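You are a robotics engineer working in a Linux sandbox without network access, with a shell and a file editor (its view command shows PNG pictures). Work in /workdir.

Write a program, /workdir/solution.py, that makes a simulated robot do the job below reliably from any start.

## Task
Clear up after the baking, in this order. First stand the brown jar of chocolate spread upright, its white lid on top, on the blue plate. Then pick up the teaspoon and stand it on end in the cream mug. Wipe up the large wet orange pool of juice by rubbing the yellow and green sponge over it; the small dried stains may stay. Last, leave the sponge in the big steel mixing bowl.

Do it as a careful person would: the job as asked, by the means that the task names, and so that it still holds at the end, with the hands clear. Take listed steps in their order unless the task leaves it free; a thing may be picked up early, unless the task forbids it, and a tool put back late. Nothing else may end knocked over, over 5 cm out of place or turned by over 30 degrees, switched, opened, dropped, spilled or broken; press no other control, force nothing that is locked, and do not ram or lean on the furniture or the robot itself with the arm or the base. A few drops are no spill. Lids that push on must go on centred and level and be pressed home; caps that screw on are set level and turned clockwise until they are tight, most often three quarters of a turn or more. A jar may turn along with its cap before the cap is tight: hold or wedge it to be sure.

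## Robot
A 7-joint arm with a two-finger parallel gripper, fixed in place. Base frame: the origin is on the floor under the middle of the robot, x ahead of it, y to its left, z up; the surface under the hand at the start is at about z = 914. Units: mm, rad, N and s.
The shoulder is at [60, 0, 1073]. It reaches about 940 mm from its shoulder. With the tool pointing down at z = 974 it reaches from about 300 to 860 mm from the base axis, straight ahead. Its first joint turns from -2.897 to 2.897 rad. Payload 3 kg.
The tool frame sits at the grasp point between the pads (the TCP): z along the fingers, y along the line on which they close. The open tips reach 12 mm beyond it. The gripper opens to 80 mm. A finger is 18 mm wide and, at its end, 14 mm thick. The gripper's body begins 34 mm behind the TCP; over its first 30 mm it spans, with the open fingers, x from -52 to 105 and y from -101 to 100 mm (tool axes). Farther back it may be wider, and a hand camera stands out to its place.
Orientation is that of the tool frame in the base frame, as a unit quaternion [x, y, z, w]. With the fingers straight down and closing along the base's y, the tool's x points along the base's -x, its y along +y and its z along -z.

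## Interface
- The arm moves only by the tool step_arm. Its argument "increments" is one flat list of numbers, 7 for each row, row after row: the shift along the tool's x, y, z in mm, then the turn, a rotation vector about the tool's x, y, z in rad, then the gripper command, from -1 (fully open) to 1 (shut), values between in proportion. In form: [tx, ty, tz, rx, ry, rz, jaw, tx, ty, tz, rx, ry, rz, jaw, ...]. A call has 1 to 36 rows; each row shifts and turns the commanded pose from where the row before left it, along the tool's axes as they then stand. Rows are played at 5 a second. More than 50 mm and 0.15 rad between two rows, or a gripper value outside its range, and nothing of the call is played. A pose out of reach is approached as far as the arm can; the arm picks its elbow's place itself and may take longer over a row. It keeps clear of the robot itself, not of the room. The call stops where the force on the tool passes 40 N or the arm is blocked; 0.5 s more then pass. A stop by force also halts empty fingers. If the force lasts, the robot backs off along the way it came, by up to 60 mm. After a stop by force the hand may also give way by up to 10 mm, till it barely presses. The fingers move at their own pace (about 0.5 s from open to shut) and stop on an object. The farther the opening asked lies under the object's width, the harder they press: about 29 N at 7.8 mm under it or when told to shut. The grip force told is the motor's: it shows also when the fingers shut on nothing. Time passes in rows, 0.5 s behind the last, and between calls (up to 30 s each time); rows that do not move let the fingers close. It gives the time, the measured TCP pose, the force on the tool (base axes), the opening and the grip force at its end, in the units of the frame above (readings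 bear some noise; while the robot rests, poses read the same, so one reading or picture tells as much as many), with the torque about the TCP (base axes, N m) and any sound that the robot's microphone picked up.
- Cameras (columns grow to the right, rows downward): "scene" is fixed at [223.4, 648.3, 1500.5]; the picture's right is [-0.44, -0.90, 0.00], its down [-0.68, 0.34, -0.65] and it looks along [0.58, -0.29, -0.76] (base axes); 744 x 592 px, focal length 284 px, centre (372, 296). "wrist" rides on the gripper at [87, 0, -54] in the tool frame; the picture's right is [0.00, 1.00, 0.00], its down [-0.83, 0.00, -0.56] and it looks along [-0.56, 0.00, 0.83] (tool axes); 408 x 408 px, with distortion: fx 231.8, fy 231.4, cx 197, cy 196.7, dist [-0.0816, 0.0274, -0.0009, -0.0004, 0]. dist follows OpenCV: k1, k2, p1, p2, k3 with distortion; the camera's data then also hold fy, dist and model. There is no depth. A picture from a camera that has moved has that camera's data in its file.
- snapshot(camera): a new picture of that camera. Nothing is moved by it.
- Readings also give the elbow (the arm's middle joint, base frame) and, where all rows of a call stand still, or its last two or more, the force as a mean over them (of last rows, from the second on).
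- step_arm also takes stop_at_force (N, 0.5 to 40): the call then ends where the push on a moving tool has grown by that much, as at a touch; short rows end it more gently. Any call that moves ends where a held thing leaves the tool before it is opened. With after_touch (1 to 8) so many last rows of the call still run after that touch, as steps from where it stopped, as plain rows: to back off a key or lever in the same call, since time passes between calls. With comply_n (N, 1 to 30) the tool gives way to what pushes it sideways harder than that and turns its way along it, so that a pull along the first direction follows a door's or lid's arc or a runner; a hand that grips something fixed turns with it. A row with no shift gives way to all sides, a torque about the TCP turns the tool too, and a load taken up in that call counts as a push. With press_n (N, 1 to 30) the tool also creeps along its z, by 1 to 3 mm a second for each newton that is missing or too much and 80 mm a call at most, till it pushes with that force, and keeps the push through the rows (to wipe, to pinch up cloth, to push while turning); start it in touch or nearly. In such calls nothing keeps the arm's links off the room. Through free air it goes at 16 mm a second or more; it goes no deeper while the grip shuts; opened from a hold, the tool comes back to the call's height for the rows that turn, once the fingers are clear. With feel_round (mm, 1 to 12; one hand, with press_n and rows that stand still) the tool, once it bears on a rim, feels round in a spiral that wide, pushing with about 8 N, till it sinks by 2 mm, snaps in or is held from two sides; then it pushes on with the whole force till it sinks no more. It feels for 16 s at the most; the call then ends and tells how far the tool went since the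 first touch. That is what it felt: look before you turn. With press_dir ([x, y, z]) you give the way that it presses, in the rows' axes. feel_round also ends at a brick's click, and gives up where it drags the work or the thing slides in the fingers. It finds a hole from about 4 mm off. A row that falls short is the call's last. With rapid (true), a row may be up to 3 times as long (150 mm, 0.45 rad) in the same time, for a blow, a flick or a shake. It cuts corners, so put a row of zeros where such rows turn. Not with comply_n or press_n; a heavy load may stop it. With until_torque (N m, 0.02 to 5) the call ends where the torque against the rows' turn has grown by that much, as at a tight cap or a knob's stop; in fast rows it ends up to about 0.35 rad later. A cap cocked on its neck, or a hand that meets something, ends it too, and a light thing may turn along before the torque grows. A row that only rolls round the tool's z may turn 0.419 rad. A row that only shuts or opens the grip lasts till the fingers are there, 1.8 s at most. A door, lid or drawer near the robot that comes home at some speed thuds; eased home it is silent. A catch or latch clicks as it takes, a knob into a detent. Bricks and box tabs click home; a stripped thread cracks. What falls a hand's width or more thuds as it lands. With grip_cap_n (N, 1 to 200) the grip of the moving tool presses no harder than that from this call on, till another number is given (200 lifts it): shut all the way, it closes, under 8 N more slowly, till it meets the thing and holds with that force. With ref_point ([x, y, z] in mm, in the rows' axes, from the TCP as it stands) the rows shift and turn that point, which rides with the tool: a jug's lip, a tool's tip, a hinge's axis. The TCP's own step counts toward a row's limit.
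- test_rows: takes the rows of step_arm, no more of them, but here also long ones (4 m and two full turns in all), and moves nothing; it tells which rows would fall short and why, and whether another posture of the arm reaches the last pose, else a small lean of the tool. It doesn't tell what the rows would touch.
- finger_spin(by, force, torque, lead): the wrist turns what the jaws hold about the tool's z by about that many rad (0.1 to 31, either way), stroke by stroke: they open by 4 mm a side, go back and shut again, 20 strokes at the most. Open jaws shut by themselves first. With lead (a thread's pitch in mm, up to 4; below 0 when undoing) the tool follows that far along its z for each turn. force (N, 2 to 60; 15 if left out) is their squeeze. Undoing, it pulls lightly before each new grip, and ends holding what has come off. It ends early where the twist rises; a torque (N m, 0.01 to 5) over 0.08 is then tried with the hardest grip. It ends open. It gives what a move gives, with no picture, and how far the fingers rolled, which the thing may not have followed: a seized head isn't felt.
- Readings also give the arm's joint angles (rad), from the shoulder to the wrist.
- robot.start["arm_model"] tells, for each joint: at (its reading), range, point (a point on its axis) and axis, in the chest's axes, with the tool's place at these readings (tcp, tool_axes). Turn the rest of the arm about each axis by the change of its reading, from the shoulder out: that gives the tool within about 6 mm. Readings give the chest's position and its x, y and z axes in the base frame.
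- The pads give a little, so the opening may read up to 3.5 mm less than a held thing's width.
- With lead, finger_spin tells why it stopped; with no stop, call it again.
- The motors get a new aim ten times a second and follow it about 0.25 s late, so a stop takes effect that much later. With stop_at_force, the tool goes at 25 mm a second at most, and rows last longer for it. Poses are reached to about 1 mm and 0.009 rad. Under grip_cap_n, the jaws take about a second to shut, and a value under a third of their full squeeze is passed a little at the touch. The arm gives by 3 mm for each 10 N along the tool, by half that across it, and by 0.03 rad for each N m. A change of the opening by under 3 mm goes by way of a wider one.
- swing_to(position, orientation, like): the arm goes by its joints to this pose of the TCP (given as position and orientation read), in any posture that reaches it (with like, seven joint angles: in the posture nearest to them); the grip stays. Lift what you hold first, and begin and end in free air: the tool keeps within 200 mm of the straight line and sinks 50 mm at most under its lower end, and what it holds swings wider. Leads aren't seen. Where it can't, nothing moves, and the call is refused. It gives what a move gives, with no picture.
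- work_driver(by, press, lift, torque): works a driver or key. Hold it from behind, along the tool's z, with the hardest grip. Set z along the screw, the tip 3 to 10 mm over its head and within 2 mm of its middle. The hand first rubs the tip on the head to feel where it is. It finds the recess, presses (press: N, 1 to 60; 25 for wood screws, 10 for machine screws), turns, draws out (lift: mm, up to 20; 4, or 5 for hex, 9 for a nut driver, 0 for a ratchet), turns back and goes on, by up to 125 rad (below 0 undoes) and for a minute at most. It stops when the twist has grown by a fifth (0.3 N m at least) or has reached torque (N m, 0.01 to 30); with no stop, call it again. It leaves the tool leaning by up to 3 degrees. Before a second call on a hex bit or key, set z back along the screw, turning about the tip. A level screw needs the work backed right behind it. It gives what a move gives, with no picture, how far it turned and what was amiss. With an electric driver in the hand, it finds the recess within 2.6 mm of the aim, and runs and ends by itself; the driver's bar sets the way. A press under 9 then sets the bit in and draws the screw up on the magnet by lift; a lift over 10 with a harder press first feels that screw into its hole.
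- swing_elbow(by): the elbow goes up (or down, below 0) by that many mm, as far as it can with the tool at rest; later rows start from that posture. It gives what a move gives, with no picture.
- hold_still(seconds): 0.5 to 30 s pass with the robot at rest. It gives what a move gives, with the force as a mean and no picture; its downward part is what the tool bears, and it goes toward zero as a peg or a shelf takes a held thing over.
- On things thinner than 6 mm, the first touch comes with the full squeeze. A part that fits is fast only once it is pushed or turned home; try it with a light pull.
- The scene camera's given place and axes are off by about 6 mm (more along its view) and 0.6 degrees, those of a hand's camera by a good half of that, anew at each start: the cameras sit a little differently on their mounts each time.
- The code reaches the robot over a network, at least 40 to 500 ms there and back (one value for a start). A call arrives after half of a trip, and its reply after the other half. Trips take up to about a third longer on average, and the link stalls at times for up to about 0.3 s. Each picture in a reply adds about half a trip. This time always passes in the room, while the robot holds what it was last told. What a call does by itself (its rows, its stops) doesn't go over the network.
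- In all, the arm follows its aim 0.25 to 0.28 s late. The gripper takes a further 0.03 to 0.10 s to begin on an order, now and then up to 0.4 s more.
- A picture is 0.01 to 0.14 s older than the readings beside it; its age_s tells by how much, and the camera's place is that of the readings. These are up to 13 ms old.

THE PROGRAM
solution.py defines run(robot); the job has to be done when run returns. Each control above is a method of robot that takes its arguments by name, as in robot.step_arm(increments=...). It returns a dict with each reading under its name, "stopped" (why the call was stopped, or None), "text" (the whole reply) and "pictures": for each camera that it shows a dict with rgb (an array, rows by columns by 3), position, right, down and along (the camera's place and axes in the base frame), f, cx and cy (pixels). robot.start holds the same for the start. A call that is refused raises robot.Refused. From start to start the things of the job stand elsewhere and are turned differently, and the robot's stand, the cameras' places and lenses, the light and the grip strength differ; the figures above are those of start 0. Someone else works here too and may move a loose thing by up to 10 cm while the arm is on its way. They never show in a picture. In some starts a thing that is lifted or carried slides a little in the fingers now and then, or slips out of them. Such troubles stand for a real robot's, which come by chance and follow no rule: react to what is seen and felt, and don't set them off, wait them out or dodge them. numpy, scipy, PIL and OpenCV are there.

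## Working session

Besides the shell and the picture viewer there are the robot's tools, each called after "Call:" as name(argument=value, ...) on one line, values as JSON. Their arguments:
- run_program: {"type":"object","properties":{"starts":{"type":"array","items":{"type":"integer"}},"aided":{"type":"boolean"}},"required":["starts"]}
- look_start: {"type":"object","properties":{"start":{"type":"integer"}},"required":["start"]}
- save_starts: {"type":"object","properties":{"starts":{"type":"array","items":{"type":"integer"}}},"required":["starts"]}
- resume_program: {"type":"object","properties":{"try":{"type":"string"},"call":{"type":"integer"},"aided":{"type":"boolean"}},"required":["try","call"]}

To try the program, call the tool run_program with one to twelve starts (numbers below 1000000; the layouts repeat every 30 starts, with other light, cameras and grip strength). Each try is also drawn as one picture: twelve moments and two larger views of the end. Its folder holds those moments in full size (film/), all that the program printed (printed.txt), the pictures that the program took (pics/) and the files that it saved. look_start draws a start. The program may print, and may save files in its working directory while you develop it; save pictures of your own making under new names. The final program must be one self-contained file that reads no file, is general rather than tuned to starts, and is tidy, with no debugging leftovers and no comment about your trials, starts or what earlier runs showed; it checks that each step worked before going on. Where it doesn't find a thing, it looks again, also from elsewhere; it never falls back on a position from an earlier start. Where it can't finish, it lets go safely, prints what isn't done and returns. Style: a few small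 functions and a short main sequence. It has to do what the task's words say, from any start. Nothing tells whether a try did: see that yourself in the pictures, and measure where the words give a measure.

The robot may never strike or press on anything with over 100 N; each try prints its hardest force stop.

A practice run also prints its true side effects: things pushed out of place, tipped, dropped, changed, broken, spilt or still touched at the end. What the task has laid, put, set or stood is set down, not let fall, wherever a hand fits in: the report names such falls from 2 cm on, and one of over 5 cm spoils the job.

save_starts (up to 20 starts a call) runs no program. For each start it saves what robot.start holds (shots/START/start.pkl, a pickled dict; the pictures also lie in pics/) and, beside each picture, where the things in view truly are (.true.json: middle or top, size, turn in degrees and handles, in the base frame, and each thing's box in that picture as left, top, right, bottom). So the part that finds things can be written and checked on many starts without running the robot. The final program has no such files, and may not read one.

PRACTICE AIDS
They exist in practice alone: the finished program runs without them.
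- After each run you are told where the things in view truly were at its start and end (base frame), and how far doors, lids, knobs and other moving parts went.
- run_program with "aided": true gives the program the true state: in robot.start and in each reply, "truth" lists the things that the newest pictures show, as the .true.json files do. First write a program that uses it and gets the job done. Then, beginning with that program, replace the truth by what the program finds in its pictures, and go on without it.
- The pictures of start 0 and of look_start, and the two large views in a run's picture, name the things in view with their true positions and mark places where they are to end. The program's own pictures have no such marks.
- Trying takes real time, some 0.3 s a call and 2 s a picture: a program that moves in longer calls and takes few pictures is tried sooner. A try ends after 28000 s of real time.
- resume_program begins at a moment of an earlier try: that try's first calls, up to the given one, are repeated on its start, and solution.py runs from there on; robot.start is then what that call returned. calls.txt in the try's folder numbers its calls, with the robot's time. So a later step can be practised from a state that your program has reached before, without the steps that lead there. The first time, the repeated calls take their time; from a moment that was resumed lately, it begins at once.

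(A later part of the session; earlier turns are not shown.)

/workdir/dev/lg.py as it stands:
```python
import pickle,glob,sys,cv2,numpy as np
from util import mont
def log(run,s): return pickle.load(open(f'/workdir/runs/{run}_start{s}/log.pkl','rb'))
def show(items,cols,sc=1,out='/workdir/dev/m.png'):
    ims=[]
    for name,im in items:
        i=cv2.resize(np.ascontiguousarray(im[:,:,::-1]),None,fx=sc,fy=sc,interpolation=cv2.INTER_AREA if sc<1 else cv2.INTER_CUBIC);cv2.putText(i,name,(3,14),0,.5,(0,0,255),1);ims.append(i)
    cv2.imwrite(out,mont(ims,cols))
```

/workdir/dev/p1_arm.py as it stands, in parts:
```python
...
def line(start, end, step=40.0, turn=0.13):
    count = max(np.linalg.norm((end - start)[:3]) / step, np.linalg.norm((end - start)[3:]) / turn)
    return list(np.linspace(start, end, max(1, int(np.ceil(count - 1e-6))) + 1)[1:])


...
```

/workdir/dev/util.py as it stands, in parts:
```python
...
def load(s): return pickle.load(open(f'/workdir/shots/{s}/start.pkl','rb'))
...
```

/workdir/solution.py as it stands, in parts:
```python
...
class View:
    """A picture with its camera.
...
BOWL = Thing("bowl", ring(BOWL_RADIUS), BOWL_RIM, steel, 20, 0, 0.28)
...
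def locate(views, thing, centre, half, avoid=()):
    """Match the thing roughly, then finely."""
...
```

```bash
cd /workdir; sed -n 800,1189p solution.py
```

```text
        return View(self.robot.snapshot(camera="wrist")["pictures"]["wrist"], self.mount, in_front)

    def sweep(self, outward, lean=-0.1):
        """Five views of the counter in one direction from the shoulder, and the middle of what they show."""
        views = []
        for reach, rise, turn in SWEEP:
            self.arm.travel(pose_at(SHOULDER + reach * heading(outward + turn), COUNTER + rise, None, lean))
            views.append(self.look())
        return views, SHOULDER + (600 - 400 * lean) * heading(outward)

    def see(self, thing, views, near, half=140):
        """The thing's place if the views show it near the point, else None."""
        place, score = locate(views, thing, near, half, self.lookalikes(thing))
        if score < thing.least:
            return None
        self.places[thing.name] = place
        return place

    def lookalikes(self, thing):
        """The places of what could be mistaken for the thing."""
        return [self.places["jar"]] if thing.name == "mug" else []

    def guesses(self, thing):
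        """Where the thing may be: where it was, then where the scene camera and sweeps of the hand show it."""
        tried, outward = self.lookalikes(thing), bearing(self.arm.pose)
        if thing.name in self.places:
            yield self.places[thing.name]
        directions = sorted((-0.9, -0.3, 0.3, 0.9, 1.5), key=lambda direction: abs(direction - outward))
        for direction, lean in product([np.clip(outward, -1.2, 1.55), *directions[1:]], (None, -0.1, 0.35)):
            if lean is not None:
                views, centre = self.sweep(direction, lean)
                place, score = locate(views, thing, centre, 400, tried)
            elif thing.name in SEEN_FROM_AFAR:
                view = View(self.robot.snapshot(camera="scene")["pictures"]["scene"])
                place, score = locate([view], thing, SHOULDER + [300, 0, 0], 800, tried)
            else:
                continue
            if score > 0.85 * thing.least:
                tried.append(place)
                yield place

    def find(self, thing, aside=0.0):
        """Look down on the thing; gives its place and that view."""
        for guess in self.guesses(thing):
            for _ in range(2):
                self.arm.travel(overlook(guess, aside))
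                view = self.look()
                place = self.see(thing, [view], guess, 75)
                if place is None:
                    break
                if apart(place, guess) < 50:
                    return place, view
                guess = place
        raise Trouble(f"the {thing.name} is nowhere to be seen")

    def inspect_mug(self):
        """The scores of all handles that might stick out of the mug, in looks from three sides."""
        return np.array([handle_scores(*self.find(MUG, aside)) for aside in (100, -100, 0)])

    def survey(self):
        """Look over the work place, for the things and for the clutter between them."""
        sponge = self.find(SPONGE)[0]
        views, centre = self.sweep(bearing(0.65 * sponge + 0.35 * self.places.get("bowl", sponge)))
        for thing in (SPOON, MUG, POOL):
            self.see(thing._replace(least=0.85 * thing.least), views, centre, 400)
        for thing in (POOL, BOWL, MUG):
            if thing.name not in self.places or thing is MUG:
                self.find(thing)
        if self.empty_mug is None:
            self.empty_mug = self.inspect_mug().clip(0)
        points = standing_points(views, centre)
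        known = sponge_gaps(sponge, points) < np.where(points[:, 2] > SPONGE.z + 4, 12, 34)
        for name, radius in (("mug", MUG_RADIUS + 24), ("bowl", BOWL_RADIUS + 24)):
            known |= apart(points.T, self.places[name]) < radius
        self.clutter = points[~known]
        self.spots, self.border = bare_counter(views, centre, self.places.get("spoon"))

    def obstacles(self, for_spoon, handle=MUG_HANDLE):
        """Points on all that the hand must keep clear of, in its work with the spoon or else with the sponge.

        The mug's handle is taken to stand out to every side, this far from the mug's middle.
        """
        places = self.places
        points = [self.clutter, wall(places["bowl"], BOWL_RADIUS + 1, BOWL_RIM, 55),
                  wall(places["plate"], PLATE_RADIUS, PLATE_RIM), wall(places["jar"], LID_RADIUS + 5, JAR.z + 2),
                  wall(places["mug"], MUG_RADIUS, MUG_RIM), wall(places["mug"], handle, MUG_RIM - 15)]
        if for_spoon:
            points += [wall(end, 35, SPONGE.z) for end in placed([[-17, 0, 0], [17, 0, 0]], places["sponge"])]
        else:
            points.append(wall(places["mug"], MUG_RADIUS + 18, MUG_RIM + 45, 0))
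        return np.vstack(points)

    def reach_for(self, thing, place, grips):
        """Come down to just over the thing by the best grip that has not failed before, and give that grip.

        The hand looks twice on its way whether the thing still lies there.
        """
        arm = self.arm
        if not grips:
            raise Trouble(f"there is no room to grip the {thing.name}")
        grip = min(grips, key=lambda grip: sum(alike(grip.way[-1], pose) for pose in self.failed_grips))
        self.failed_grips.append(grip.way[-1])
        arm.grip(grip.opening)
        arm.travel(grip.way[0])
        seen, score = locate([self.look()], thing, place, 60)
        if score < 0.75 * thing.least or apart(seen, place) > 15 or abs(np.sin(seen[2] - place[2])) > 0.15:
            raise Trouble(f"the {thing.name} is not where it was")
        across = heading(place[2] + np.pi / 2)
        way = [shifted(pose, (seen - place) @ across * across) for pose in grip.way]
        self.way_back = way[::-1]
        if any(arm.feel(pose, 6) for pose in way[1:-1]):
            raise Trouble(f"the hand met something over the {thing.name}")
        if match([self.look()], thing, seen, 8, seen[2] + np.array([-0.05, 0, 0.05]), 1.5)[1] < 0.45 * thing.least:
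            raise Trouble(f"the {thing.name} is no longer under the hand")
        return grip._replace(way=way)

    def lift(self):
        """Lift what has just been gripped."""
        self.failed_grips = self.failed_grips[:-1]
        self.arm.retrace(self.way_back)

    def rub(self, lanes, z, points):
        """Come down on the first point of the lanes, to a touch at about this height, and press along them."""
        arm = self.arm
        start = pose_at(lanes[0], z + 70, roomiest_yaw(lanes, z, arm.state["width"], points)[1])
        arm.travel(start)
        if arm.feel(shifted(start, -55 * UP), 5) or not arm.feel(shifted(start, -88 * UP), 4, 3):
            raise Trouble("the touch did not come at the expected height")
        corners = [np.r_[lane[:2], arm.pose[2:]] for lane in lanes]
        rubbed = arm.follow([pose for a, b in zip(corners, corners[1:]) for pose in line(a, b, 15)], press_n=6)
        arm.move(shifted(arm.pose, 60 * UP), step=20)
        if not rubbed:
            raise Trouble("the rubbing was broken off")

    def drag(self, lane, z, opening, points):
        """Set the empty fingertips on a thing's back and slide it along the lane."""
        self.way_back = None
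        self.arm.grip(opening)
        self.rub(lane, z, points)

    def let_go(self):
        """Put what the hand holds back where it was taken, and get the hand clear."""
        arm = self.arm
        if arm.holds():
            if apart(arm.pose, self.way_back[0]) > 10 or arm.pose[2] > self.way_back[-1][2]:
                arm.travel(self.way_back[-1])
            any(arm.feel(pose, 4) for pose in self.way_back[::-1] if pose[2] < arm.pose[2])
            arm.release(max(SPOON_OPENING, 4 * arm.state["width"]))
        else:
            arm.release(max(30, arm.state["width"]))
        if self.way_back and apart(arm.pose, self.way_back[0]) < 60:
            arm.retrace(self.way_back)


def grip_jar(kitchen):
    """Take the jar by its lid. The looks from three sides also show how the hand's camera sits."""
    arm, views = kitchen.arm, []
    arm.grip(80)
    place, view = kitchen.find(JAR)
    kitchen.see(BOWL, [view], place)
    for rise, twist in ((170, 0.0), (120, 1.5), (80, np.pi)):
        arm.move(pose_at(place, JAR.z + rise, bearing(place) + np.pi + twist))
        views.append(kitchen.look())
    lid, mount, agreed = fit_lid(views, np.r_[place[:2], JAR.z], kitchen.mount, 1.0)
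    if agreed > 0.6:
        kitchen.mount = mount
        arm.move(jar_pose(lid, lid[2] + 45))
        lid, _, agreed = fit_lid([kitchen.look()], lid, mount, 0.01)
    if agreed <= 0.6:
        raise Trouble("the jar's lid did not show clearly")
    kitchen.way_back = [jar_pose(lid, z) for z in (lid[2] - JAR_GRIP, lid[2] + 30, TRAVEL_Z + 3)]
    arm.move(jar_pose(lid, lid[2] + 24))
    if arm.feel(kitchen.way_back[0], 8):
        raise Trouble("a finger met the jar's lid")
    if not 66 < arm.grip(0) < 78:
        raise Trouble("the fingers did not get the jar's lid")
    arm.retrace(kitchen.way_back)


def carry_jar(kitchen, plate, standing):
    """Bring the jar to just over the middle of the plate, following the plate if it has been moved."""
    arm = kitchen.arm
    for _ in range(4):
        arm.move(*arc(arm.pose, jar_pose(plate, arm.pose[2]), 30), jar_pose(plate, standing + 60), step=30)
        seen = kitchen.see(PLATE, [kitchen.look()], plate)
        if seen is not None and apart(seen, plate) < 20:
            arm.move(jar_pose(seen, standing + 25), step=20)
            seen = kitchen.see(PLATE, [kitchen.look()], plate)
            if seen is not None and apart(seen, arm.pose) < 12:
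                return
        arm.move(jar_pose(arm.pose, TRAVEL_Z + 3))
        if seen is None:
            break
        plate = seen
    raise Trouble("the plate is not seen under the jar")


def stand_jar_on_plate(kitchen):
    arm, standing = kitchen.arm, PLATE_FLOOR + JAR_HEIGHT - JAR_GRIP
    plate = kitchen.find(PLATE)[0]
    grip_jar(kitchen)
    carry_jar(kitchen, plate, standing)
    spot = arm.pose
    if not arm.feel(jar_pose(spot, standing - 10), 4, 3) or not arm.holds():
        raise Trouble("the jar did not touch down on the plate")
    arm.grip(80)
    arm.move(shifted(arm.pose, 50 * UP), shifted(arm.pose, 140 * UP - 50 * heading(bearing(spot))))
    views = [kitchen.look()]
    jar, plate = (kitchen.see(thing, views, spot) for thing in (JAR, PLATE))
    if jar is None or plate is None or apart(jar, plate) > 25:
        raise Trouble("the jar is not seen in the middle of the plate")


def held_spoon(arm, views, tip, axis):
    """The spoon's tip and axis in the tool's axes, as the views show them."""
    sides = (0,) if arm.state["width"] > 4.2 else (1, -1)
    tip, axis, score = max((fit_held_spoon(views, *arm.measured(), tip, axis, side) for side in sides),
                           key=lambda fit: fit[2])
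    if score < 0.38:
        raise Trouble("the spoon does not lie well in the fingers")
    return tip, axis


def grip_spoon(kitchen):
    """Pick the spoon up; gives the grip, and whether it can stand the spoon in the mug."""
    arm = kitchen.arm
    spoon, view = kitchen.find(SPOON)
    del kitchen.places["spoon"]
    kitchen.see(SPONGE, [view], kitchen.places["sponge"])
    mug, points = kitchen.places["mug"], kitchen.obstacles(True)
    direct = grips_to_stand(spoon, mug, points)
    grips = direct or grips_to_shift(spoon, mug, points)
    if not grips:
        points = kitchen.obstacles(True, MUG_RADIUS)
        grips = grips_to_shift(spoon, mug, points)
    if not grips:
        kitchen.drag(lane_to_free_spoon(spoon, kitchen.spots, kitchen.border, points), COUNTER + 22, 0, points)
        raise Trouble("the spoon first had to be drawn out of a tight place")
    grip = kitchen.reach_for(SPOON, spoon, grips)
    if not arm.touch_down(grip.way[-1]):
        raise Trouble("the fingertips did not touch down beside the spoon")
    for opening in np.arange(grip.opening - 10, 10, -10):
        arm.grip(opening)
    if not 1 < arm.grip(0, grip_cap_n=22) < 11 or arm.state["grasp_force"] < 7:
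        arm.release(grip.opening)
        raise Trouble("the fingers did not get the spoon's handle")
    kitchen.spoon_at_mug = False
    kitchen.lift()
    return grip, bool(direct)


def shift_spoon(kitchen, grip):
    """Lay the spoon down where there is room for a better grip."""
    arm = kitchen.arm
    way = way_to_lay_spoon(grip, kitchen.spots, kitchen.border, kitchen.places["mug"], kitchen.obstacles(True))
    arm.travel(way[0])
    spot = kitchen.places["spoon"] = way[-1][:3] + axes(way[-1]) @ (grip.tip - grip.axis * SPOON_LENGTH / 2)
    if not any(arm.feel(pose, 6) for pose in way[1:-1]) and not arm.feel(shifted(way[-1], -5 * UP), 3, 1.5):
        kitchen.spots = kitchen.spots[apart(kitchen.spots.T, spot) > 60]
        arm.retrace(way[::-1])
        raise Trouble("the spoon did not touch down on the counter")
    arm.release(SPOON_OPENING)
    arm.retrace(way[::-1])


def lower_spoon(kitchen, tip, axis):
    """Lower the spoon's tip to the floor of the mug; False if the mug or the spoon was not where expected."""
    arm = kitchen.arm
    mug, view = kitchen.find(MUG, 100)
    tip, axis = held_spoon(arm, [view], tip, axis)
    kitchen.spoon_at_mug = True
    for _ in range(3):
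        merit, (over, pose) = spoon_stands(mug, tip, axis, kitchen.obstacles(True, MUG_RADIUS))[0]
        if merit < -8:
            raise Trouble("there is no room to stand the spoon in the mug")
        arm.move(shifted(over, 30 * UP - 30 * heading(bearing(mug))))
        views = [kitchen.look()]
        arm.move(over)
        planned, (tip, axis) = tip, held_spoon(arm, views + [kitchen.look()], tip, axis)
        if np.linalg.norm(tip - planned) < 8:
            break
    if not arm.feel((over + pose) / 2, 2.5):
        seen = match([kitchen.look()], MUG._replace(depth=0), mug, 12, [0.0], 1.5)[1] > 0.55 * MUG.least
        if seen and arm.feel(shifted(pose, -20 * UP), 2.5, 3) and arm.holds() and arm.pose[2] < pose[2] + 18:
            return True
    arm.move(over, step=20)
    return False


def spoon_in_mug(kitchen):
    """Whether the spoon was last had at the mug, and a handle shows there that the empty mug did not have."""
    return kitchen.spoon_at_mug and (kitchen.inspect_mug() - kitchen.empty_mug).max(axis=2).mean(axis=0).max() > 0.45


def stand_spoon_in_mug(kitchen):
    arm = kitchen.arm
    if spoon_in_mug(kitchen):
        return
    kitchen.survey()
    for _ in range(3):
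        grip, direct = grip_spoon(kitchen)
        if direct:
            break
        shift_spoon(kitchen, grip)
    else:
        raise Trouble("no grip was found from which the spoon can be stood up")
    if not any(lower_spoon(kitchen, grip.tip, grip.axis) for _ in range(3)):
        raise Trouble("the spoon did not go into the mug")
    arm.grip(30)
    arm.move(shifted(arm.pose, -70 * axes(arm.pose)[:, 2]), step=15)
    arm.move(shifted(arm.pose, 60 * UP))
    if not spoon_in_mug(kitchen):
        raise Trouble("the spoon's handle is not seen over the mug")


def hold_sponge(kitchen):
    """Pick the sponge up; from a tight place the fingertips first draw it out by its back."""
    arm = kitchen.arm
    if arm.holds():
        return
    for _ in range(3):
        sponge, points = kitchen.find(SPONGE)[0], kitchen.obstacles(False)
        grips = sponge_grips(sponge, points)
        if grips and grips[0].room >= ENOUGH_ROOM:
            break
        kitchen.places["sponge"] = sponge + sponge_shift(sponge, kitchen.places["pool"], points)
        kitchen.drag(np.linspace(sponge, kitchen.places["sponge"], 4), SPONGE.z + 10, 16, points)
    grip = kitchen.reach_for(SPONGE, sponge, grips)
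    arm.feel(grip.way[-1], 5)
    arm.grip(0, grip_cap_n=11)
    kitchen.lift()
    if not arm.holds():
        raise Trouble("the fingers did not get the sponge")


def wipe_pool(kitchen):
    arm = kitchen.arm
    if kitchen.pool is None:
        place, view = kitchen.find(POOL)
        spots = wet_spots(view, place)
        if len(spots) < 500:
            raise Trouble("the pool's outline did not show clearly")
        kitchen.pool = spots
    hold_sponge(kitchen)
    for crosswise in (False, True):
        kitchen.rub(wiping_lanes(kitchen.pool, crosswise), COUNTER + 20, kitchen.obstacles(False))
    centre = kitchen.pool.mean(axis=0)
    arm.travel(overlook(centre + 50 * heading(bearing(centre))))
    grid = patch(centre, 100, COUNTER, 2.0)
    around = cKDTree(kitchen.pool).query(grid)[0] < 15
    if 4 * np.sum(around & (from_above([kitchen.look(1.35 * SPONGE_BOX)], orange, grid)[0] > 0.5)) > 60:
        raise Trouble("some juice is left")


def leave_sponge_in_bowl(kitchen):
    arm = kitchen.arm
    hold_sponge(kitchen)
    bowl = kitchen.find(BOWL)[0]
    arm.move(pose_at(bowl, BOWL_RIM + 110))
    if match([kitchen.look()], BOWL, bowl, 12, [0.0], 2.0)[1] < 0.8 * BOWL.least:
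        raise Trouble("the bowl is not where it was")
    arm.move(pose_at(bowl, BOWL_RIM + 20))
    if not arm.feel(pose_at(bowl, BOWL_FLOOR + 12), 4, 4) or arm.pose[2] > BOWL_FLOOR + 45:
        arm.move(pose_at(bowl, BOWL_RIM + 60))
        raise Trouble("the sponge did not touch down on the bowl's floor")
    arm.grip(80)
    arm.move(pose_at(bowl, BOWL_RIM + 20), overlook(bowl), step=25)
    if kitchen.see(SPONGE._replace(z=BOWL_FLOOR + SPONGE_HEIGHT, least=0.35), [kitchen.look()], bowl, 60) is None:
        raise Trouble("the sponge is not seen in the bowl")


def persist(kitchen, step, tries=15):
    """Try the step till it works; after each failed try the hand lets go and gets clear."""
    for _ in range(tries):
        try:
            step(kitchen)
            return True
        except (Trouble, kitchen.robot.Refused) as trouble:
            print(f"{step.__name__}: {trouble}")
        with suppress(Trouble, kitchen.robot.Refused):
            kitchen.let_go()
    return False


def run(robot):
    kitchen = Kitchen(robot)
    steps = [stand_jar_on_plate, stand_spoon_in_mug, wipe_pool, leave_sponge_in_bowl]
    while steps and persist(kitchen, steps[0]):
        steps.pop(0)
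    print("Not done: " + ", ".join(step.__name__.replace("_", " ") for step in steps) if steps else "All done.")
```

```bash
cd /workdir; awk '{printf "%s:%s:%s ", $1,$2,substr($4,1,4)} END{print ""}' runs/035_start405/calls.txt; ls runs/035_start405/pics/*.png | xargs -n1 basename | tr '\n' ' '; echo; cat runs/035_start403/printed.txt; cat dev/pv.py; cat dev/spy.sh; cat dev/build.sh
```

```text
1:0.1:snap 2:2.3:step 3:4.5:swin 4:8.9:step 5:9.1:snap 6:10.4:step 7:10.6:snap 8:13.3:step 9:13.5:snap 10:14.5:step 11:14.6:snap 12:17.9:step 13:18.0:snap 14:21.3:step 15:21.5:snap 16:23.1:step 17:23.2:snap 18:24.1:step 19:26.2:step 20:27.5:step 21:28.7:step 22:30.6:step 23:34.6:step 24:34.8:snap 25:35.9:step 26:36.1:snap 27:38.9:step 28:40.3:step 29:42.0:step 30:42.1:snap 31:42.4:snap 32:46.3:step 33:51.2:swin 34:55.5:step 35:55.6:snap 36:58.7:step 37:58.8:snap 38:60.5:step 39:60.7:snap 40:62.2:step 41:62.4:snap 42:63.9:step 43:64.1:snap 44:65.8:step 45:66.0:snap 46:70.7:step 47:70.8:snap 48:72.3:step 49:72.5:snap 50:74.8:step 51:74.9:snap 52:76.7:step 53:76.8:snap 54:79.1:step 55:79.2:snap 56:83.8:step 57:87.6:step 58:87.8:snap 59:90.2:step 60:92.0:step 61:93.7:step 62:93.8:snap 63:95.6:step 64:97.4:step 65:98.7:step 66:100.1:step 67:101.4:step 68:102.7:step 69:103.9:step 70:105.4:step 71:106.6:step 72:108.7:step 73:112.9:step 74:115.6:swin 75:119.8:step 76:121.6:step 77:123.6:step 78:125.6:step 79:130.3:step 80:131.2:step 81:132.6:step 82:134.5:step 83:136.3:step 84:139.8:swin 85:141.1:step 86:141.2:snap 87:143.7:step 88:144.9:step 89:148.4:swin 90:151.2:step 91:151.3:snap 92:153.7:step 93:155.5:step 94:157.2:step 95:157.3:snap 96:159.1:step 97:161.0:step 98:162.2:step 99:163.7:step 100:165.3:step 101:166.6:step 102:168.6:step 103:170.9:step 104:174.4:swin 105:176.6:step 106:176.8:snap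 107:178.8:step 108:179.0:snap 109:180.1:step 110:180.3:snap 111:183.6:step 112:183.7:snap 113:188.8:step 114:190.1:step 115:191.7:step 116:192.8:step 117:196.4:step 118:196.6:snap 119:198.9:step 120:199.0:snap 121:200.7:step 122:200.8:snap 123:203.2:step 124:203.3:snap 125:205.1:step 126:205.2:snap 127:206.8:step 128:210.7:step 129:210.8:snap 130:213.1:step 131:215.0:step 132:216.6:step 133:216.8:snap 134:218.5:step 135:219.8:step 136:221.0:step 137:222.3:step 138:223.5:step 139:225.4:step 140:228.9:step 141:231.2:swin 142:233.9:step 143:236.7:step 144:238.7:step 145:245.4:step 146:246.6:step 147:249.3:step 148:252.3:swin 149:255.2:step 150:258.1:step 151:260.0:step 152:267.5:step 153:268.7:step 154:272.8:step 155:272.9:snap 156:275.7:step 157:275.8:snap 158:277.0:step 159:277.2:snap 160:278.5:step 161:285.5:step 162:286.8:step 163:289.8:step 164:290.0:snap 
000_scene.png 000_wrist.png 001_scene.png 006_wrist.png 008_scene.png 010_wrist.png 012_wrist.png 015_wrist.png 017_wrist.png 020_wrist.png 029_wrist.png 031_wrist.png 036_wrist.png 037_scene.png 042_wrist.png 045_wrist.png 047_wrist.png 049_wrist.png 052_wrist.png 054_wrist.png 057_wrist.png 059_wrist.png 061_wrist.png 064_wrist.png 066_wrist.png 070_wrist.png 075_wrist.png 106_wrist.png 112_wrist.png 117_wrist.png 130_wrist.png 132_wrist.png 134_wrist.png 136_wrist.png 143_wrist.png 146_wrist.png 148_wrist.png 150_wrist.png 152_wrist.png 156_wrist.png 160_wrist.png 186_wrist.png 188_wrist.png 190_wrist.png 196_wrist.png 
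All done.
# pv.py run calls cols scale -> m.png of the logged pictures whose call numbers are given (a-b or a,b,c)
import sys,pickle,cv2
from lg import show
def pics(run):
    L=pickle.load(open(f'/workdir/runs/{run}/log.pkl','rb'))
    return [(t,{**p,'rgb':cv2.imdecode(p['rgb'],1)},T,s) for t,p,T,s in L['pics']],L
if __name__=='__main__':
    P,_=pics(sys.argv[1]);sel=set()
    for part in sys.argv[2].split(','):
        a,*b=part.split('-');sel|=set(range(int(a),int((b or [a])[0])+1))
    show([(t[:26],p['rgb'] if p['rgb'].shape[0]==408 else cv2.resize(p['rgb'][:,76:668],(408,408))) for t,p,T,s in P if int(t.split()[0]) in sel],int(sys.argv[3]),float(sys.argv[4]))
#!/bin/sh
# spy.sh run from to : compact log
sed 's/ q \[[^]]*\]//; s/ stand_[a-z_]*$//; s/ F \[[^]]*\]//; s/; the commanded pose is now the measured one//' /workdir/runs/$1/spy.txt | grep -v ' snapshot ' | awk -v a=${2:-0} -v b=${3:-9999} '{ if ($1+0>0) n=$1+0; if (n>=a && n<=b) print }' | cut -c1-170
#!/bin/sh
# build.sh [dev] : solution.py from the parts; with "dev" the logging harness is appended
cd /workdir/dev
cat p1_arm.py p2_see.py p3_plan.py p4_job.py > ../solution.py
[ "$1" = dev ] && cat harness.py >> ../solution.py
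cd .. && python3 -c "import solution" && wc -l solution.py
```

View /workdir/runs/035_start405/film.png

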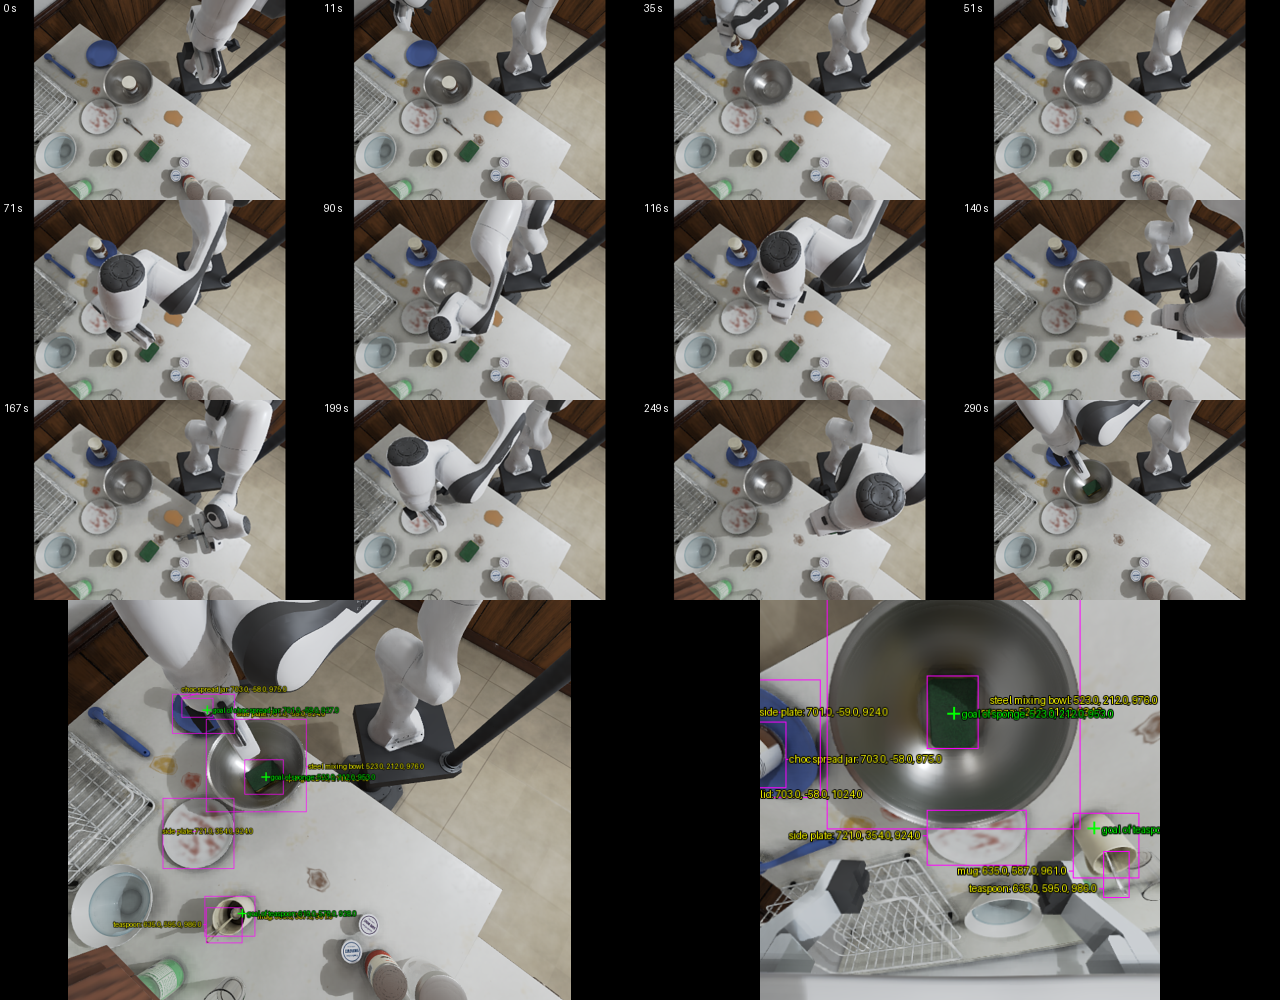

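View /workdir/runs/035_start403/film.png

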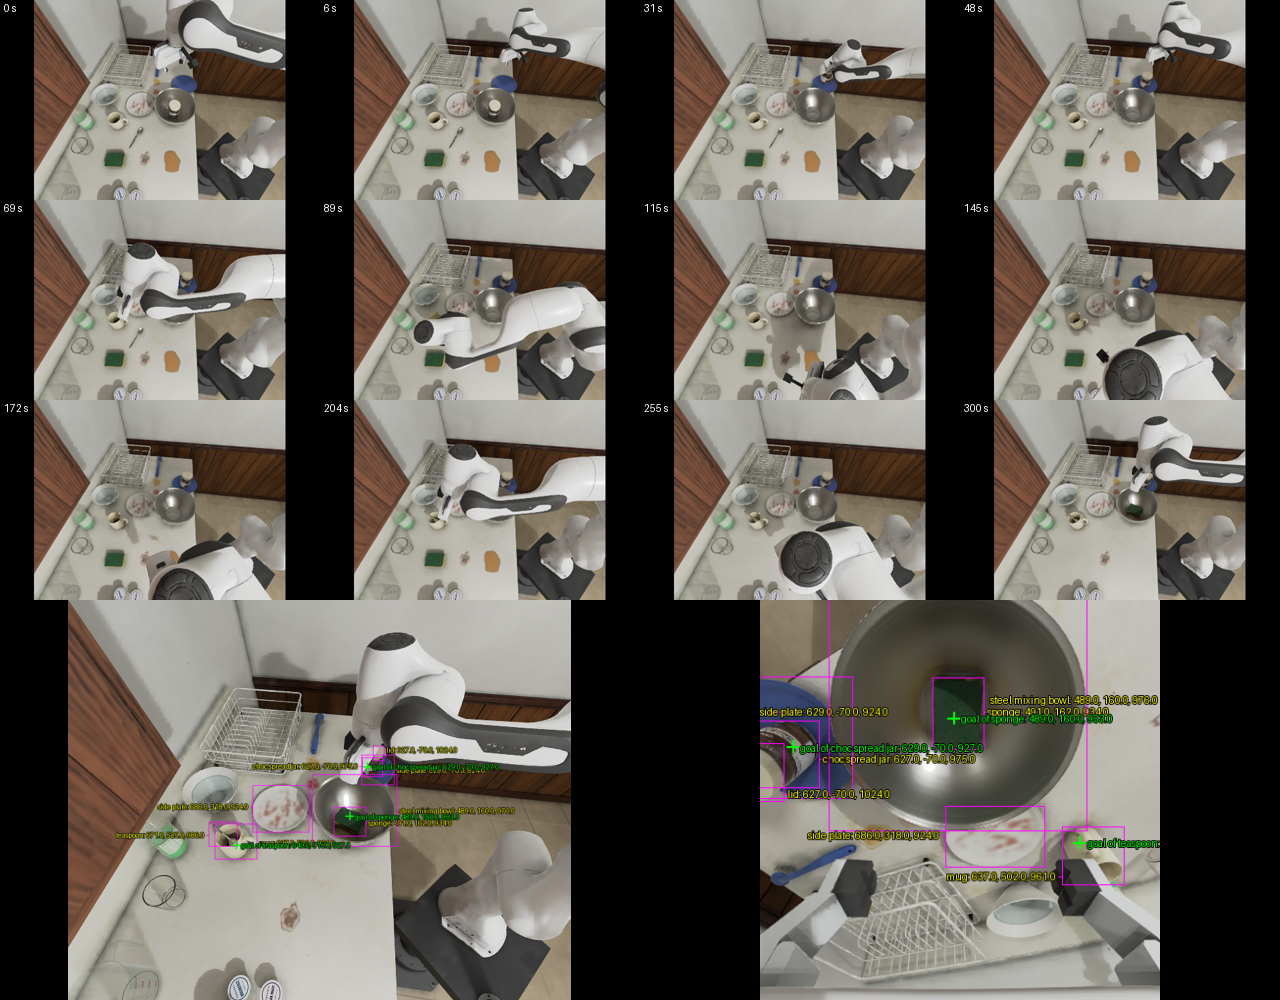

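```bash
cd /workdir; awk '{printf "%s:%s:%s ", $1,$2,substr($4,1,4)} END{print ""}' runs/035_start403/calls.txt; ls runs/035_start403/pics/*.png | xargs -n1 basename | tr '\n' ' '; cat dev/harness.py; cat dev/resume.sh
```

```text
1:0.1:snap 2:3.8:step 3:4.0:snap 4:6.2:step 5:6.4:snap 6:9.1:step 7:9.3:snap 8:10.3:step 9:10.5:snap 10:13.8:step 11:14.0:snap 12:17.4:step 13:17.6:snap 14:19.5:step 15:19.6:snap 16:20.7:step 17:22.8:step 18:24.3:step 19:25.6:step 20:27.7:step 21:31.4:step 22:31.6:snap 23:32.8:step 24:33.0:snap 25:36.0:step 26:37.5:step 27:39.2:step 28:39.4:snap 29:39.8:snap 30:43.5:step 31:48.5:swin 32:53.2:step 33:53.4:snap 34:56.3:step 35:56.5:snap 36:58.3:step 37:58.5:snap 38:60.1:step 39:60.3:snap 40:62.0:step 41:62.2:snap 42:64.0:step 43:64.2:snap 44:68.8:step 45:69.0:snap 46:70.6:step 47:70.8:snap 48:73.2:step 49:73.4:snap 50:75.2:step 51:75.4:snap 52:77.9:step 53:78.1:snap 54:81.2:step 55:82.7:step 56:85.5:swin 57:88.8:step 58:89.0:snap 59:91.5:step 60:93.4:step 61:95.1:step 62:95.3:snap 63:97.2:step 64:99.1:step 65:100.6:step 66:101.9:step 67:103.8:step 68:105.1:step 69:107.2:step 70:114.9:step 71:116.8:step 72:118.8:step 73:120.5:step 74:125.3:step 75:126.2:step 76:127.7:step 77:129.6:step 78:131.8:step 79:135.9:swin 80:137.0:step 81:137.2:snap 82:139.9:step 83:141.2:step 84:144.8:swin 85:147.6:step 86:147.7:snap 87:150.2:step 88:152.1:step 89:153.8:step 90:154.0:snap 91:155.9:step 92:157.6:step 93:159.5:step 94:161.3:step 95:162.6:step 96:163.9:step 97:166.0:step 98:168.4:step 99:172.1:swin 100:174.6:step 101:174.8:snap 102:177.2:step 103:177.4:snap 104:178.6:step 105:178.8:snap 106:182.2:step 107:182.4:snap 108:187.6:step 109:188.9:step 110:190.7:step 111:192.0:step 112:194.7:step 113:197.3:swin 114:199.0:step 115:199.2:snap 116:201.7:step 117:201.9:snap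 118:203.9:step 119:204.1:snap 120:207.1:step 121:207.3:snap 122:209.5:step 123:209.7:snap 124:211.4:step 125:215.5:step 126:215.7:snap 127:218.0:step 128:219.9:step 129:221.7:step 130:221.9:snap 131:223.7:step 132:227.2:step 133:228.5:step 134:229.8:step 135:231.2:step 136:233.1:step 137:238.7:step 138:241.6:step 139:243.8:step 140:250.5:step 141:251.8:step 142:254.8:step 143:257.8:swin 144:260.9:step 145:263.8:step 146:266.0:step 147:273.5:step 148:275.4:step 149:277.7:step 150:280.1:swin 151:281.2:step 152:281.4:snap 153:284.3:step 154:284.4:snap 155:285.7:step 156:285.9:snap 157:287.3:step 158:294.5:step 159:296.2:step 160:299.3:step 161:299.5:snap 
000_scene.png 000_wrist.png 001_scene.png 003_wrist.png 006_scene.png 008_wrist.png 010_wrist.png 013_wrist.png 015_wrist.png 018_wrist.png 027_wrist.png 029_wrist.png 034_wrist.png 035_scene.png 040_wrist.png 043_wrist.png 045_wrist.png 047_wrist.png 050_wrist.png 052_wrist.png 055_wrist.png 057_wrist.png 059_wrist.png 062_wrist.png 064_wrist.png 071_wrist.png 076_wrist.png 100_wrist.png 106_wrist.png 111_wrist.png 124_wrist.png 126_wrist.png 128_wrist.png 131_wrist.png 140_wrist.png 142_wrist.png 145_wrist.png 147_wrist.png 149_wrist.png 153_wrist.png 157_wrist.png 183_wrist.png 185_wrist.png 187_wrist.png 193_wrist.png 

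# ---- development harness (not part of the final program)
import pickle,sys,traceback
np.set_printoptions(suppress=True,precision=2)
_job=run;_F=None
def note(*a): print('   #',*a,file=_F,flush=True)
def _who(n):
    fr=sys._getframe(n);who=[]
    while fr and len(who)<6 and fr.f_code.co_name not in('persist','run','<module>'):
        if fr.f_code.co_name not in('call','follow','<genexpr>','wrapped'): who.append(fr.f_code.co_name)
        fr=fr.f_back
    return who
class Spy:
    def __init__(s,robot): s.r=robot;s.start=robot.start;s.Refused=robot.Refused;s.n=0;s.T={};s.pics=[];s.state=robot.start;s.upd(robot.start)
    def upd(s,r):
        for x in r.get('truth',[]):
            if x['name']=='side plate' and 'side plate' in s.T and apart(x['centre'],s.T['side plate']['centre'])>150: continue
            s.T[x['name']]=x
    def __getattr__(s,name):
        def call(**k):
            s.n+=1;who=_who(1)
            try: r=getattr(s.r,name)(**k)
            except Exception as e: print(s.n,name,'REFUSED',e,'@',*who,file=_F,flush=True);raise
            s.upd(r)
            if 'position' in r:
                s.state={a:b for a,b in r.items() if a not in('truth','pictures')}
                extra=[l[:110] for l in r['text'].split('\n') if l.split(':')[0] not in('time','position','orientation','ft_force','mean force','wrist_torque','width','grasp_force','joint angles','elbow','chest position','chest axes',"joints allow a turn about the tool's z of")]
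                extra=[l for l in extra if not l.startswith('stops so far')];extra=['TOUCH' if 'as much as was asked' in l else l for l in extra]
                print(s.n,name[:5],r['time'],[round(x) for x in r['position']],'F',r['ft_force'],'w',r['width'],r['grasp_force'],'q',[round(x,1) for x in r['joint angles']],*extra,'@',*who,file=_F,flush=True)
            else:
                print(s.n,name,k.get('camera',''),r['text'][:90] if name=='test_rows' else '','@',*who,file=_F,flush=True)
                for c,p in r['pictures'].items(): s.pics.append((f'{s.n} '+' '.join(who),p,dict(s.T),s.state))
            return r
        return call
def _wrap(name,show):
    f=globals()[name]
    def wrapped(*a,**k):
        r=f(*a,**k);t=show(a,r)
        if t: note(name,t)
        return r
    globals()[name]=wrapped
def _err(n,p):
    t=_K[-1].robot.T.get({'jar':'lid','bowl':'steel mixing bowl','plate':'side plate','spoon':'teaspoon'}.get(n,n))
    if not t: return ''
    c=np.array(t['centre'])
    if n=='mug': d=(np.array(t['handles'][0])-c)*[1,1,0];c=c-19*d/np.linalg.norm(d)
    return f'err {apart(c,p):.0f}'
_wrap('locate',lambda a,r:f'{a[1].name} n={len(a[0])} {r[0]} score {r[1]:.2f} {_err(a[1].name,r[0])}')
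_wrap('match',lambda a,r:None if 'locate' in _who(3)[:1] else f'{a[1].name} off {r[0][:2]-a[2][:2]} score {r[1]:.2f}')
_wrap('fit_lid',lambda a,r:f'{r[0]} {r[1][:3]} agreed {r[2]:.2f}')
_wrap('fit_held_spoon',lambda a,r:f'side {a[5]} tip {r[0]} was {a[3]} true {_tip(a[1],a[2])} score {r[2]:.2f}')
def _tip(p,R):
    t=_K[-1].robot.T.get('teaspoon')
    if t: c=np.array(t['centre']);d=c-t['handles'][0];return R.T@(c+70*d/np.linalg.norm(d)-p)
_wrap('grips_to_stand',lambda a,r:None if 'way_to_lay_spoon' in _who(3)[:1] else f'{len(r)} {(r[0].way[-1],int(r[0].room),r[0].opening) if r else ""}')
_wrap('grips_to_shift',lambda a,r:f'{len(r)} {(r[0].way[-1],int(r[0].room),r[0].opening) if r else ""}')
_wrap('sponge_grips',lambda a,r:None if 'merit' in _who(3)[:1] else f'{len(r)} {(r[0].way[-1],int(r[0].room)) if r else ""}')
_wrap('spoon_stands',lambda a,r:None if 'grips_to_stand' in _who(3)[:1] else f'merit {r[0][0]:.1f} {r[0][1][1]}')
_wrap('way_to_lay_spoon',lambda a,r:f'{r[-1]}')
_wrap('lane_to_free_spoon',lambda a,r:f'{r[0]} {r[-1]} {roomiest_yaw(r,COUNTER+20,0,a[3])}')
_wrap('sponge_shift',lambda a,r:f'{r}')
_wrap('wet_spots',lambda a,r:f'area {4*len(r)}')
_K=[]
_insp=Kitchen.inspect_mug
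def _inspect(s):
    r=_insp(s)
    if s.empty_mug is not None:
        d=(r-s.empty_mug).max(axis=2);i=d.mean(axis=0).argmax();note(f'HANDLE {d.mean(axis=0).max():.2f} views {d[:,i]} single {d.max(axis=1)} z {s.robot.T["teaspoon"]["centre"][2] if s.robot.T else 0}')
    return r
Kitchen.inspect_mug=_inspect
_init=Kitchen.__init__
def _kinit(s,r): _init(s,r);_K.append(s)
Kitchen.__init__=_kinit
_tinit=Trouble.__init__
def _ti(s,*a): _tinit(s,*a);note('TROUBLE',*a)
Trouble.__init__=_ti
def run(robot):
    global _F
    _F=open('spy.txt','w');robot=Spy(robot)
    try: _job(robot)
    except Exception: print(traceback.format_exc()[-700:])
    finally:
        k=_K[-1];print('t',robot.state['time'],'calls',robot.n)
        pickle.dump(dict(pics=[(t,{**p,'rgb':cv2.imencode('.png',p['rgb'])[1]},T,s) for t,p,T,s in robot.pics],mount=k.mount,places=k.places,clutter=k.clutter,pool=k.pool),open('log.pkl','wb'))
#!/bin/sh
# resume.sh RUN FIRSTSTEP : dev build that starts at a later step with what that run knew
cd /workdir/dev; sh build.sh dev
python3 - "$1" "$2" <<'P'
import sys,pickle
L=pickle.load(open(f'/workdir/runs/{sys.argv[1]}/log.pkl','rb'))
pl={k:[float(x) for x in v] for k,v in L['places'].items() if k in('jar','plate','bowl','sponge','mug','pool')}
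open('/workdir/solution.py','a').write(f'''
def _job(robot):
    kitchen=Kitchen(robot);kitchen.mount=np.array({[float(x) for x in L['mount']]});kitchen.places={{k:np.array(v) for k,v in {pl}.items()}}
    kitchen.arm.jaw=1-robot.start['width']/40
    steps=[stand_jar_on_plate,stand_spoon_in_mug,wipe_pool,leave_sponge_in_bowl][{sys.argv[2]}:]
    while steps and persist(kitchen,steps[0],5): steps.pop(0)
    print(steps)
''')
P
```

```bash
cd /workdir; cat runs/035_start403/pics/008_wrist.json | head -c 700; echo; cat > /tmp/b.py <<'E'
import sys,glob,json,numpy as np
sys.path.insert(0,'/workdir')
from solution import *
from PIL import Image
run=sys.argv[1]; c=np.array([float(sys.argv[2]),float(sys.argv[3]),0])
for f in sorted(glob.glob(f'runs/{run}/pics/*_wrist.png')):
    j=json.load(open(f[:-4]+'.json'))
    p={k:(np.array(v) if isinstance(v,list) else v) for k,v in j.items()}
    p['rgb']=np.array(Image.open(f).convert('RGB'))
    v=View(p)
    pl,s=locate([v],BOWL,c,50)
    if s>0.25: print(f[-13:-4],pl[:2].round(),round(float(s),2),p['position'].round())
E
python3 /tmp/b.py 035_start403 489 160
```

```text
{"position": [395.8, 146.5, 1269.2], "right": [-0.3938, 0.9192, -0.001], "down": [0.7587, 0.3257, 0.5641], "along": [0.5188, 0.2214, -0.8257], "f": 231.8, "cx": 197.0, "cy": 196.7, "fy": 231.4, "dist": [-0.0816, 0.0274, -0.0009, -0.0004, 0], "model": "radial", "age_s": 0.04}
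000_wrist [485. 182.] 0.48 [ 435.  195. 1373.]
008_wrist [486. 184.] 0.59 [ 396.  146. 1269.]
010_wrist [488. 183.] 0.58 [ 401.  146. 1255.]
013_wrist [485. 179.] 0.59 [ 509.   98. 1205.]
015_wrist [496. 168.] 0.26 [ 561.  214. 1165.]
018_wrist [484. 171.] 0.34 [ 537.  198. 1163.]
043_wrist [490. 180.] 0.62 [ 292.  172. 1283.]
185_wrist [480. 161.] 0.39 [ 407.  150. 1268.]
187_wrist [485. 168.] 0.36 [ 407.  129. 1202.]
193_wrist [486. 167.] 0.57 [ 405.  129. 1268.]
```

```bash
cd /workdir; python3 - <<'E'
import glob
from PIL import Image, ImageDraw
fs=sorted(glob.glob('runs/035_start403/film/*.png'))
M=Image.new('RGB',(4*320,3*320))
for i,f in enumerate(fs):
    im=Image.open(f).convert('RGB').crop((280,140,440,300)).resize((320,320),Image.LANCZOS)
    d=ImageDraw.Draw(im); d.text((4,4),f[-11:-4],fill=(255,0,0)); d.line([(0,222),(320,222)],fill=(255,0,0)); d.line([(60,0),(60,320)],fill=(255,0,0))
    M.paste(im,((i%4)*320,(i//4)*320))
M.save('/tmp/m3.png')
E
```

```text
(no output)
```

View /tmp/m3.png

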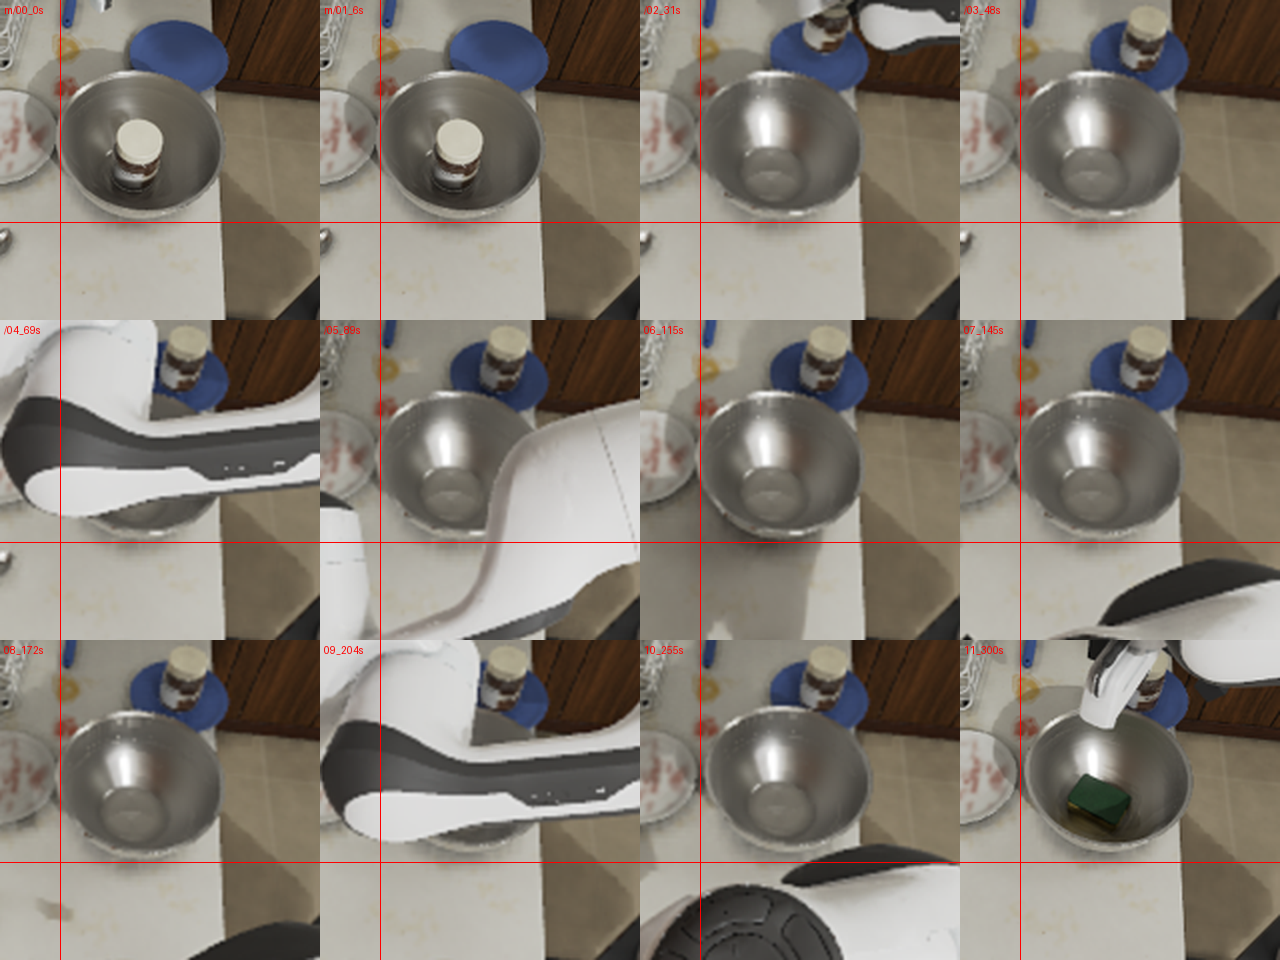

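```bash
cd /workdir; sh dev/build.sh dev
```

```text
1274 solution.py
```

Call:
run_program(starts=[403,405], aided=true)

```text
start 403: the program ran to its end; ended at 299 s after 164 calls; force stops 0; side effects: none; picture: runs/036_start403/film.png
truly, at the start (base frame, mm): choc spread jar middle [488.0, 177.0, 973.0], turned -45.0 degrees; side plate middle [629.0, -70.0, 924.0], turned 135.0 degrees; teaspoon middle [499.0, 470.0, 921.0], turned -68.0 degrees; mug middle [637.0, 502.0, 961.0], turned -131.0 degrees; sponge middle [459.0, 625.0, 930.0]; steel mixing bowl middle [488.0, 177.0, 976.0], turned -45.0 degrees; lid middle [488.0, 177.0, 1021.0], turned -45.0 degrees; side plate middle [686.0, 318.0, 924.0], turned -45.0 degrees
truly, at the end (base frame, mm): choc spread jar middle [628.0, -70.0, 975.0], turned -75.0 degrees; side plate middle [629.0, -70.0, 924.0], turned 135.0 degrees; teaspoon middle [671.0, 524.0, 986.0], turned -148.0 degrees; mug middle [637.0, 502.0, 961.0], turned -131.0 degrees; sponge middle [492.0, 177.0, 934.0]; steel mixing bowl middle [488.0, 175.0, 976.0], turned -45.0 degrees; lid middle [628.0, -70.0, 1024.0], turned -75.0 degrees; side plate middle [686.0, 318.0, 924.0], turned -45.0 degrees
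truly, parts that move: coffee drawer slides from 0 (shut) to 380 (open) mm: 0 at the start, 0 to 0 on the way, 0 at the end; degreaser trigger turns from 0 (shut) to 22 (open) degrees: -0 at the start, -0 to -0 on the way, -0 at the end
All done.
t 298.9 calls 164

start 405: the program ran to its end; ended at 294 s after 164 calls; force stops 0; side effects: none; picture: runs/036_start405/film.png
truly, at the start (base frame, mm): choc spread jar middle [523.0, 212.0, 973.0], turned -45.0 degrees; side plate middle [701.0, -59.0, 924.0], turned 33.0 degrees; teaspoon middle [537.0, 438.0, 921.0], turned -50.0 degrees; mug middle [635.0, 587.0, 961.0], turned 25.0 degrees; sponge middle [460.0, 576.0, 930.0]; steel mixing bowl middle [523.0, 212.0, 976.0], turned -45.0 degrees; lid middle [523.0, 212.0, 1021.0], turned -45.0 degrees
truly, at the end (base frame, mm): choc spread jar middle [702.0, -58.0, 975.0], turned -75.0 degrees; side plate middle [701.0, -59.0, 924.0], turned 33.0 degrees; teaspoon middle [639.0, 592.0, 986.0], turned -143.0 degrees; mug middle [635.0, 587.0, 961.0], turned 25.0 degrees; sponge middle [523.0, 211.0, 934.0]; steel mixing bowl middle [523.0, 212.0, 976.0], turned -45.0 degrees; lid middle [702.0, -58.0, 1024.0], turned -75.0 degrees; side plate middle [721.0, 354.0, 924.0], turned -45.0 degrees
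truly, parts that move: coffee drawer slides from 0 (shut) to 380 (open) mm: 0 at the start, 0 to 0 on the way, 0 at the end; degreaser trigger turns from 0 (shut) to 22 (open) degrees: -0 at the start, -0 to -0 on the way, -0 at the end
All done.
t 293.6 calls 164
```

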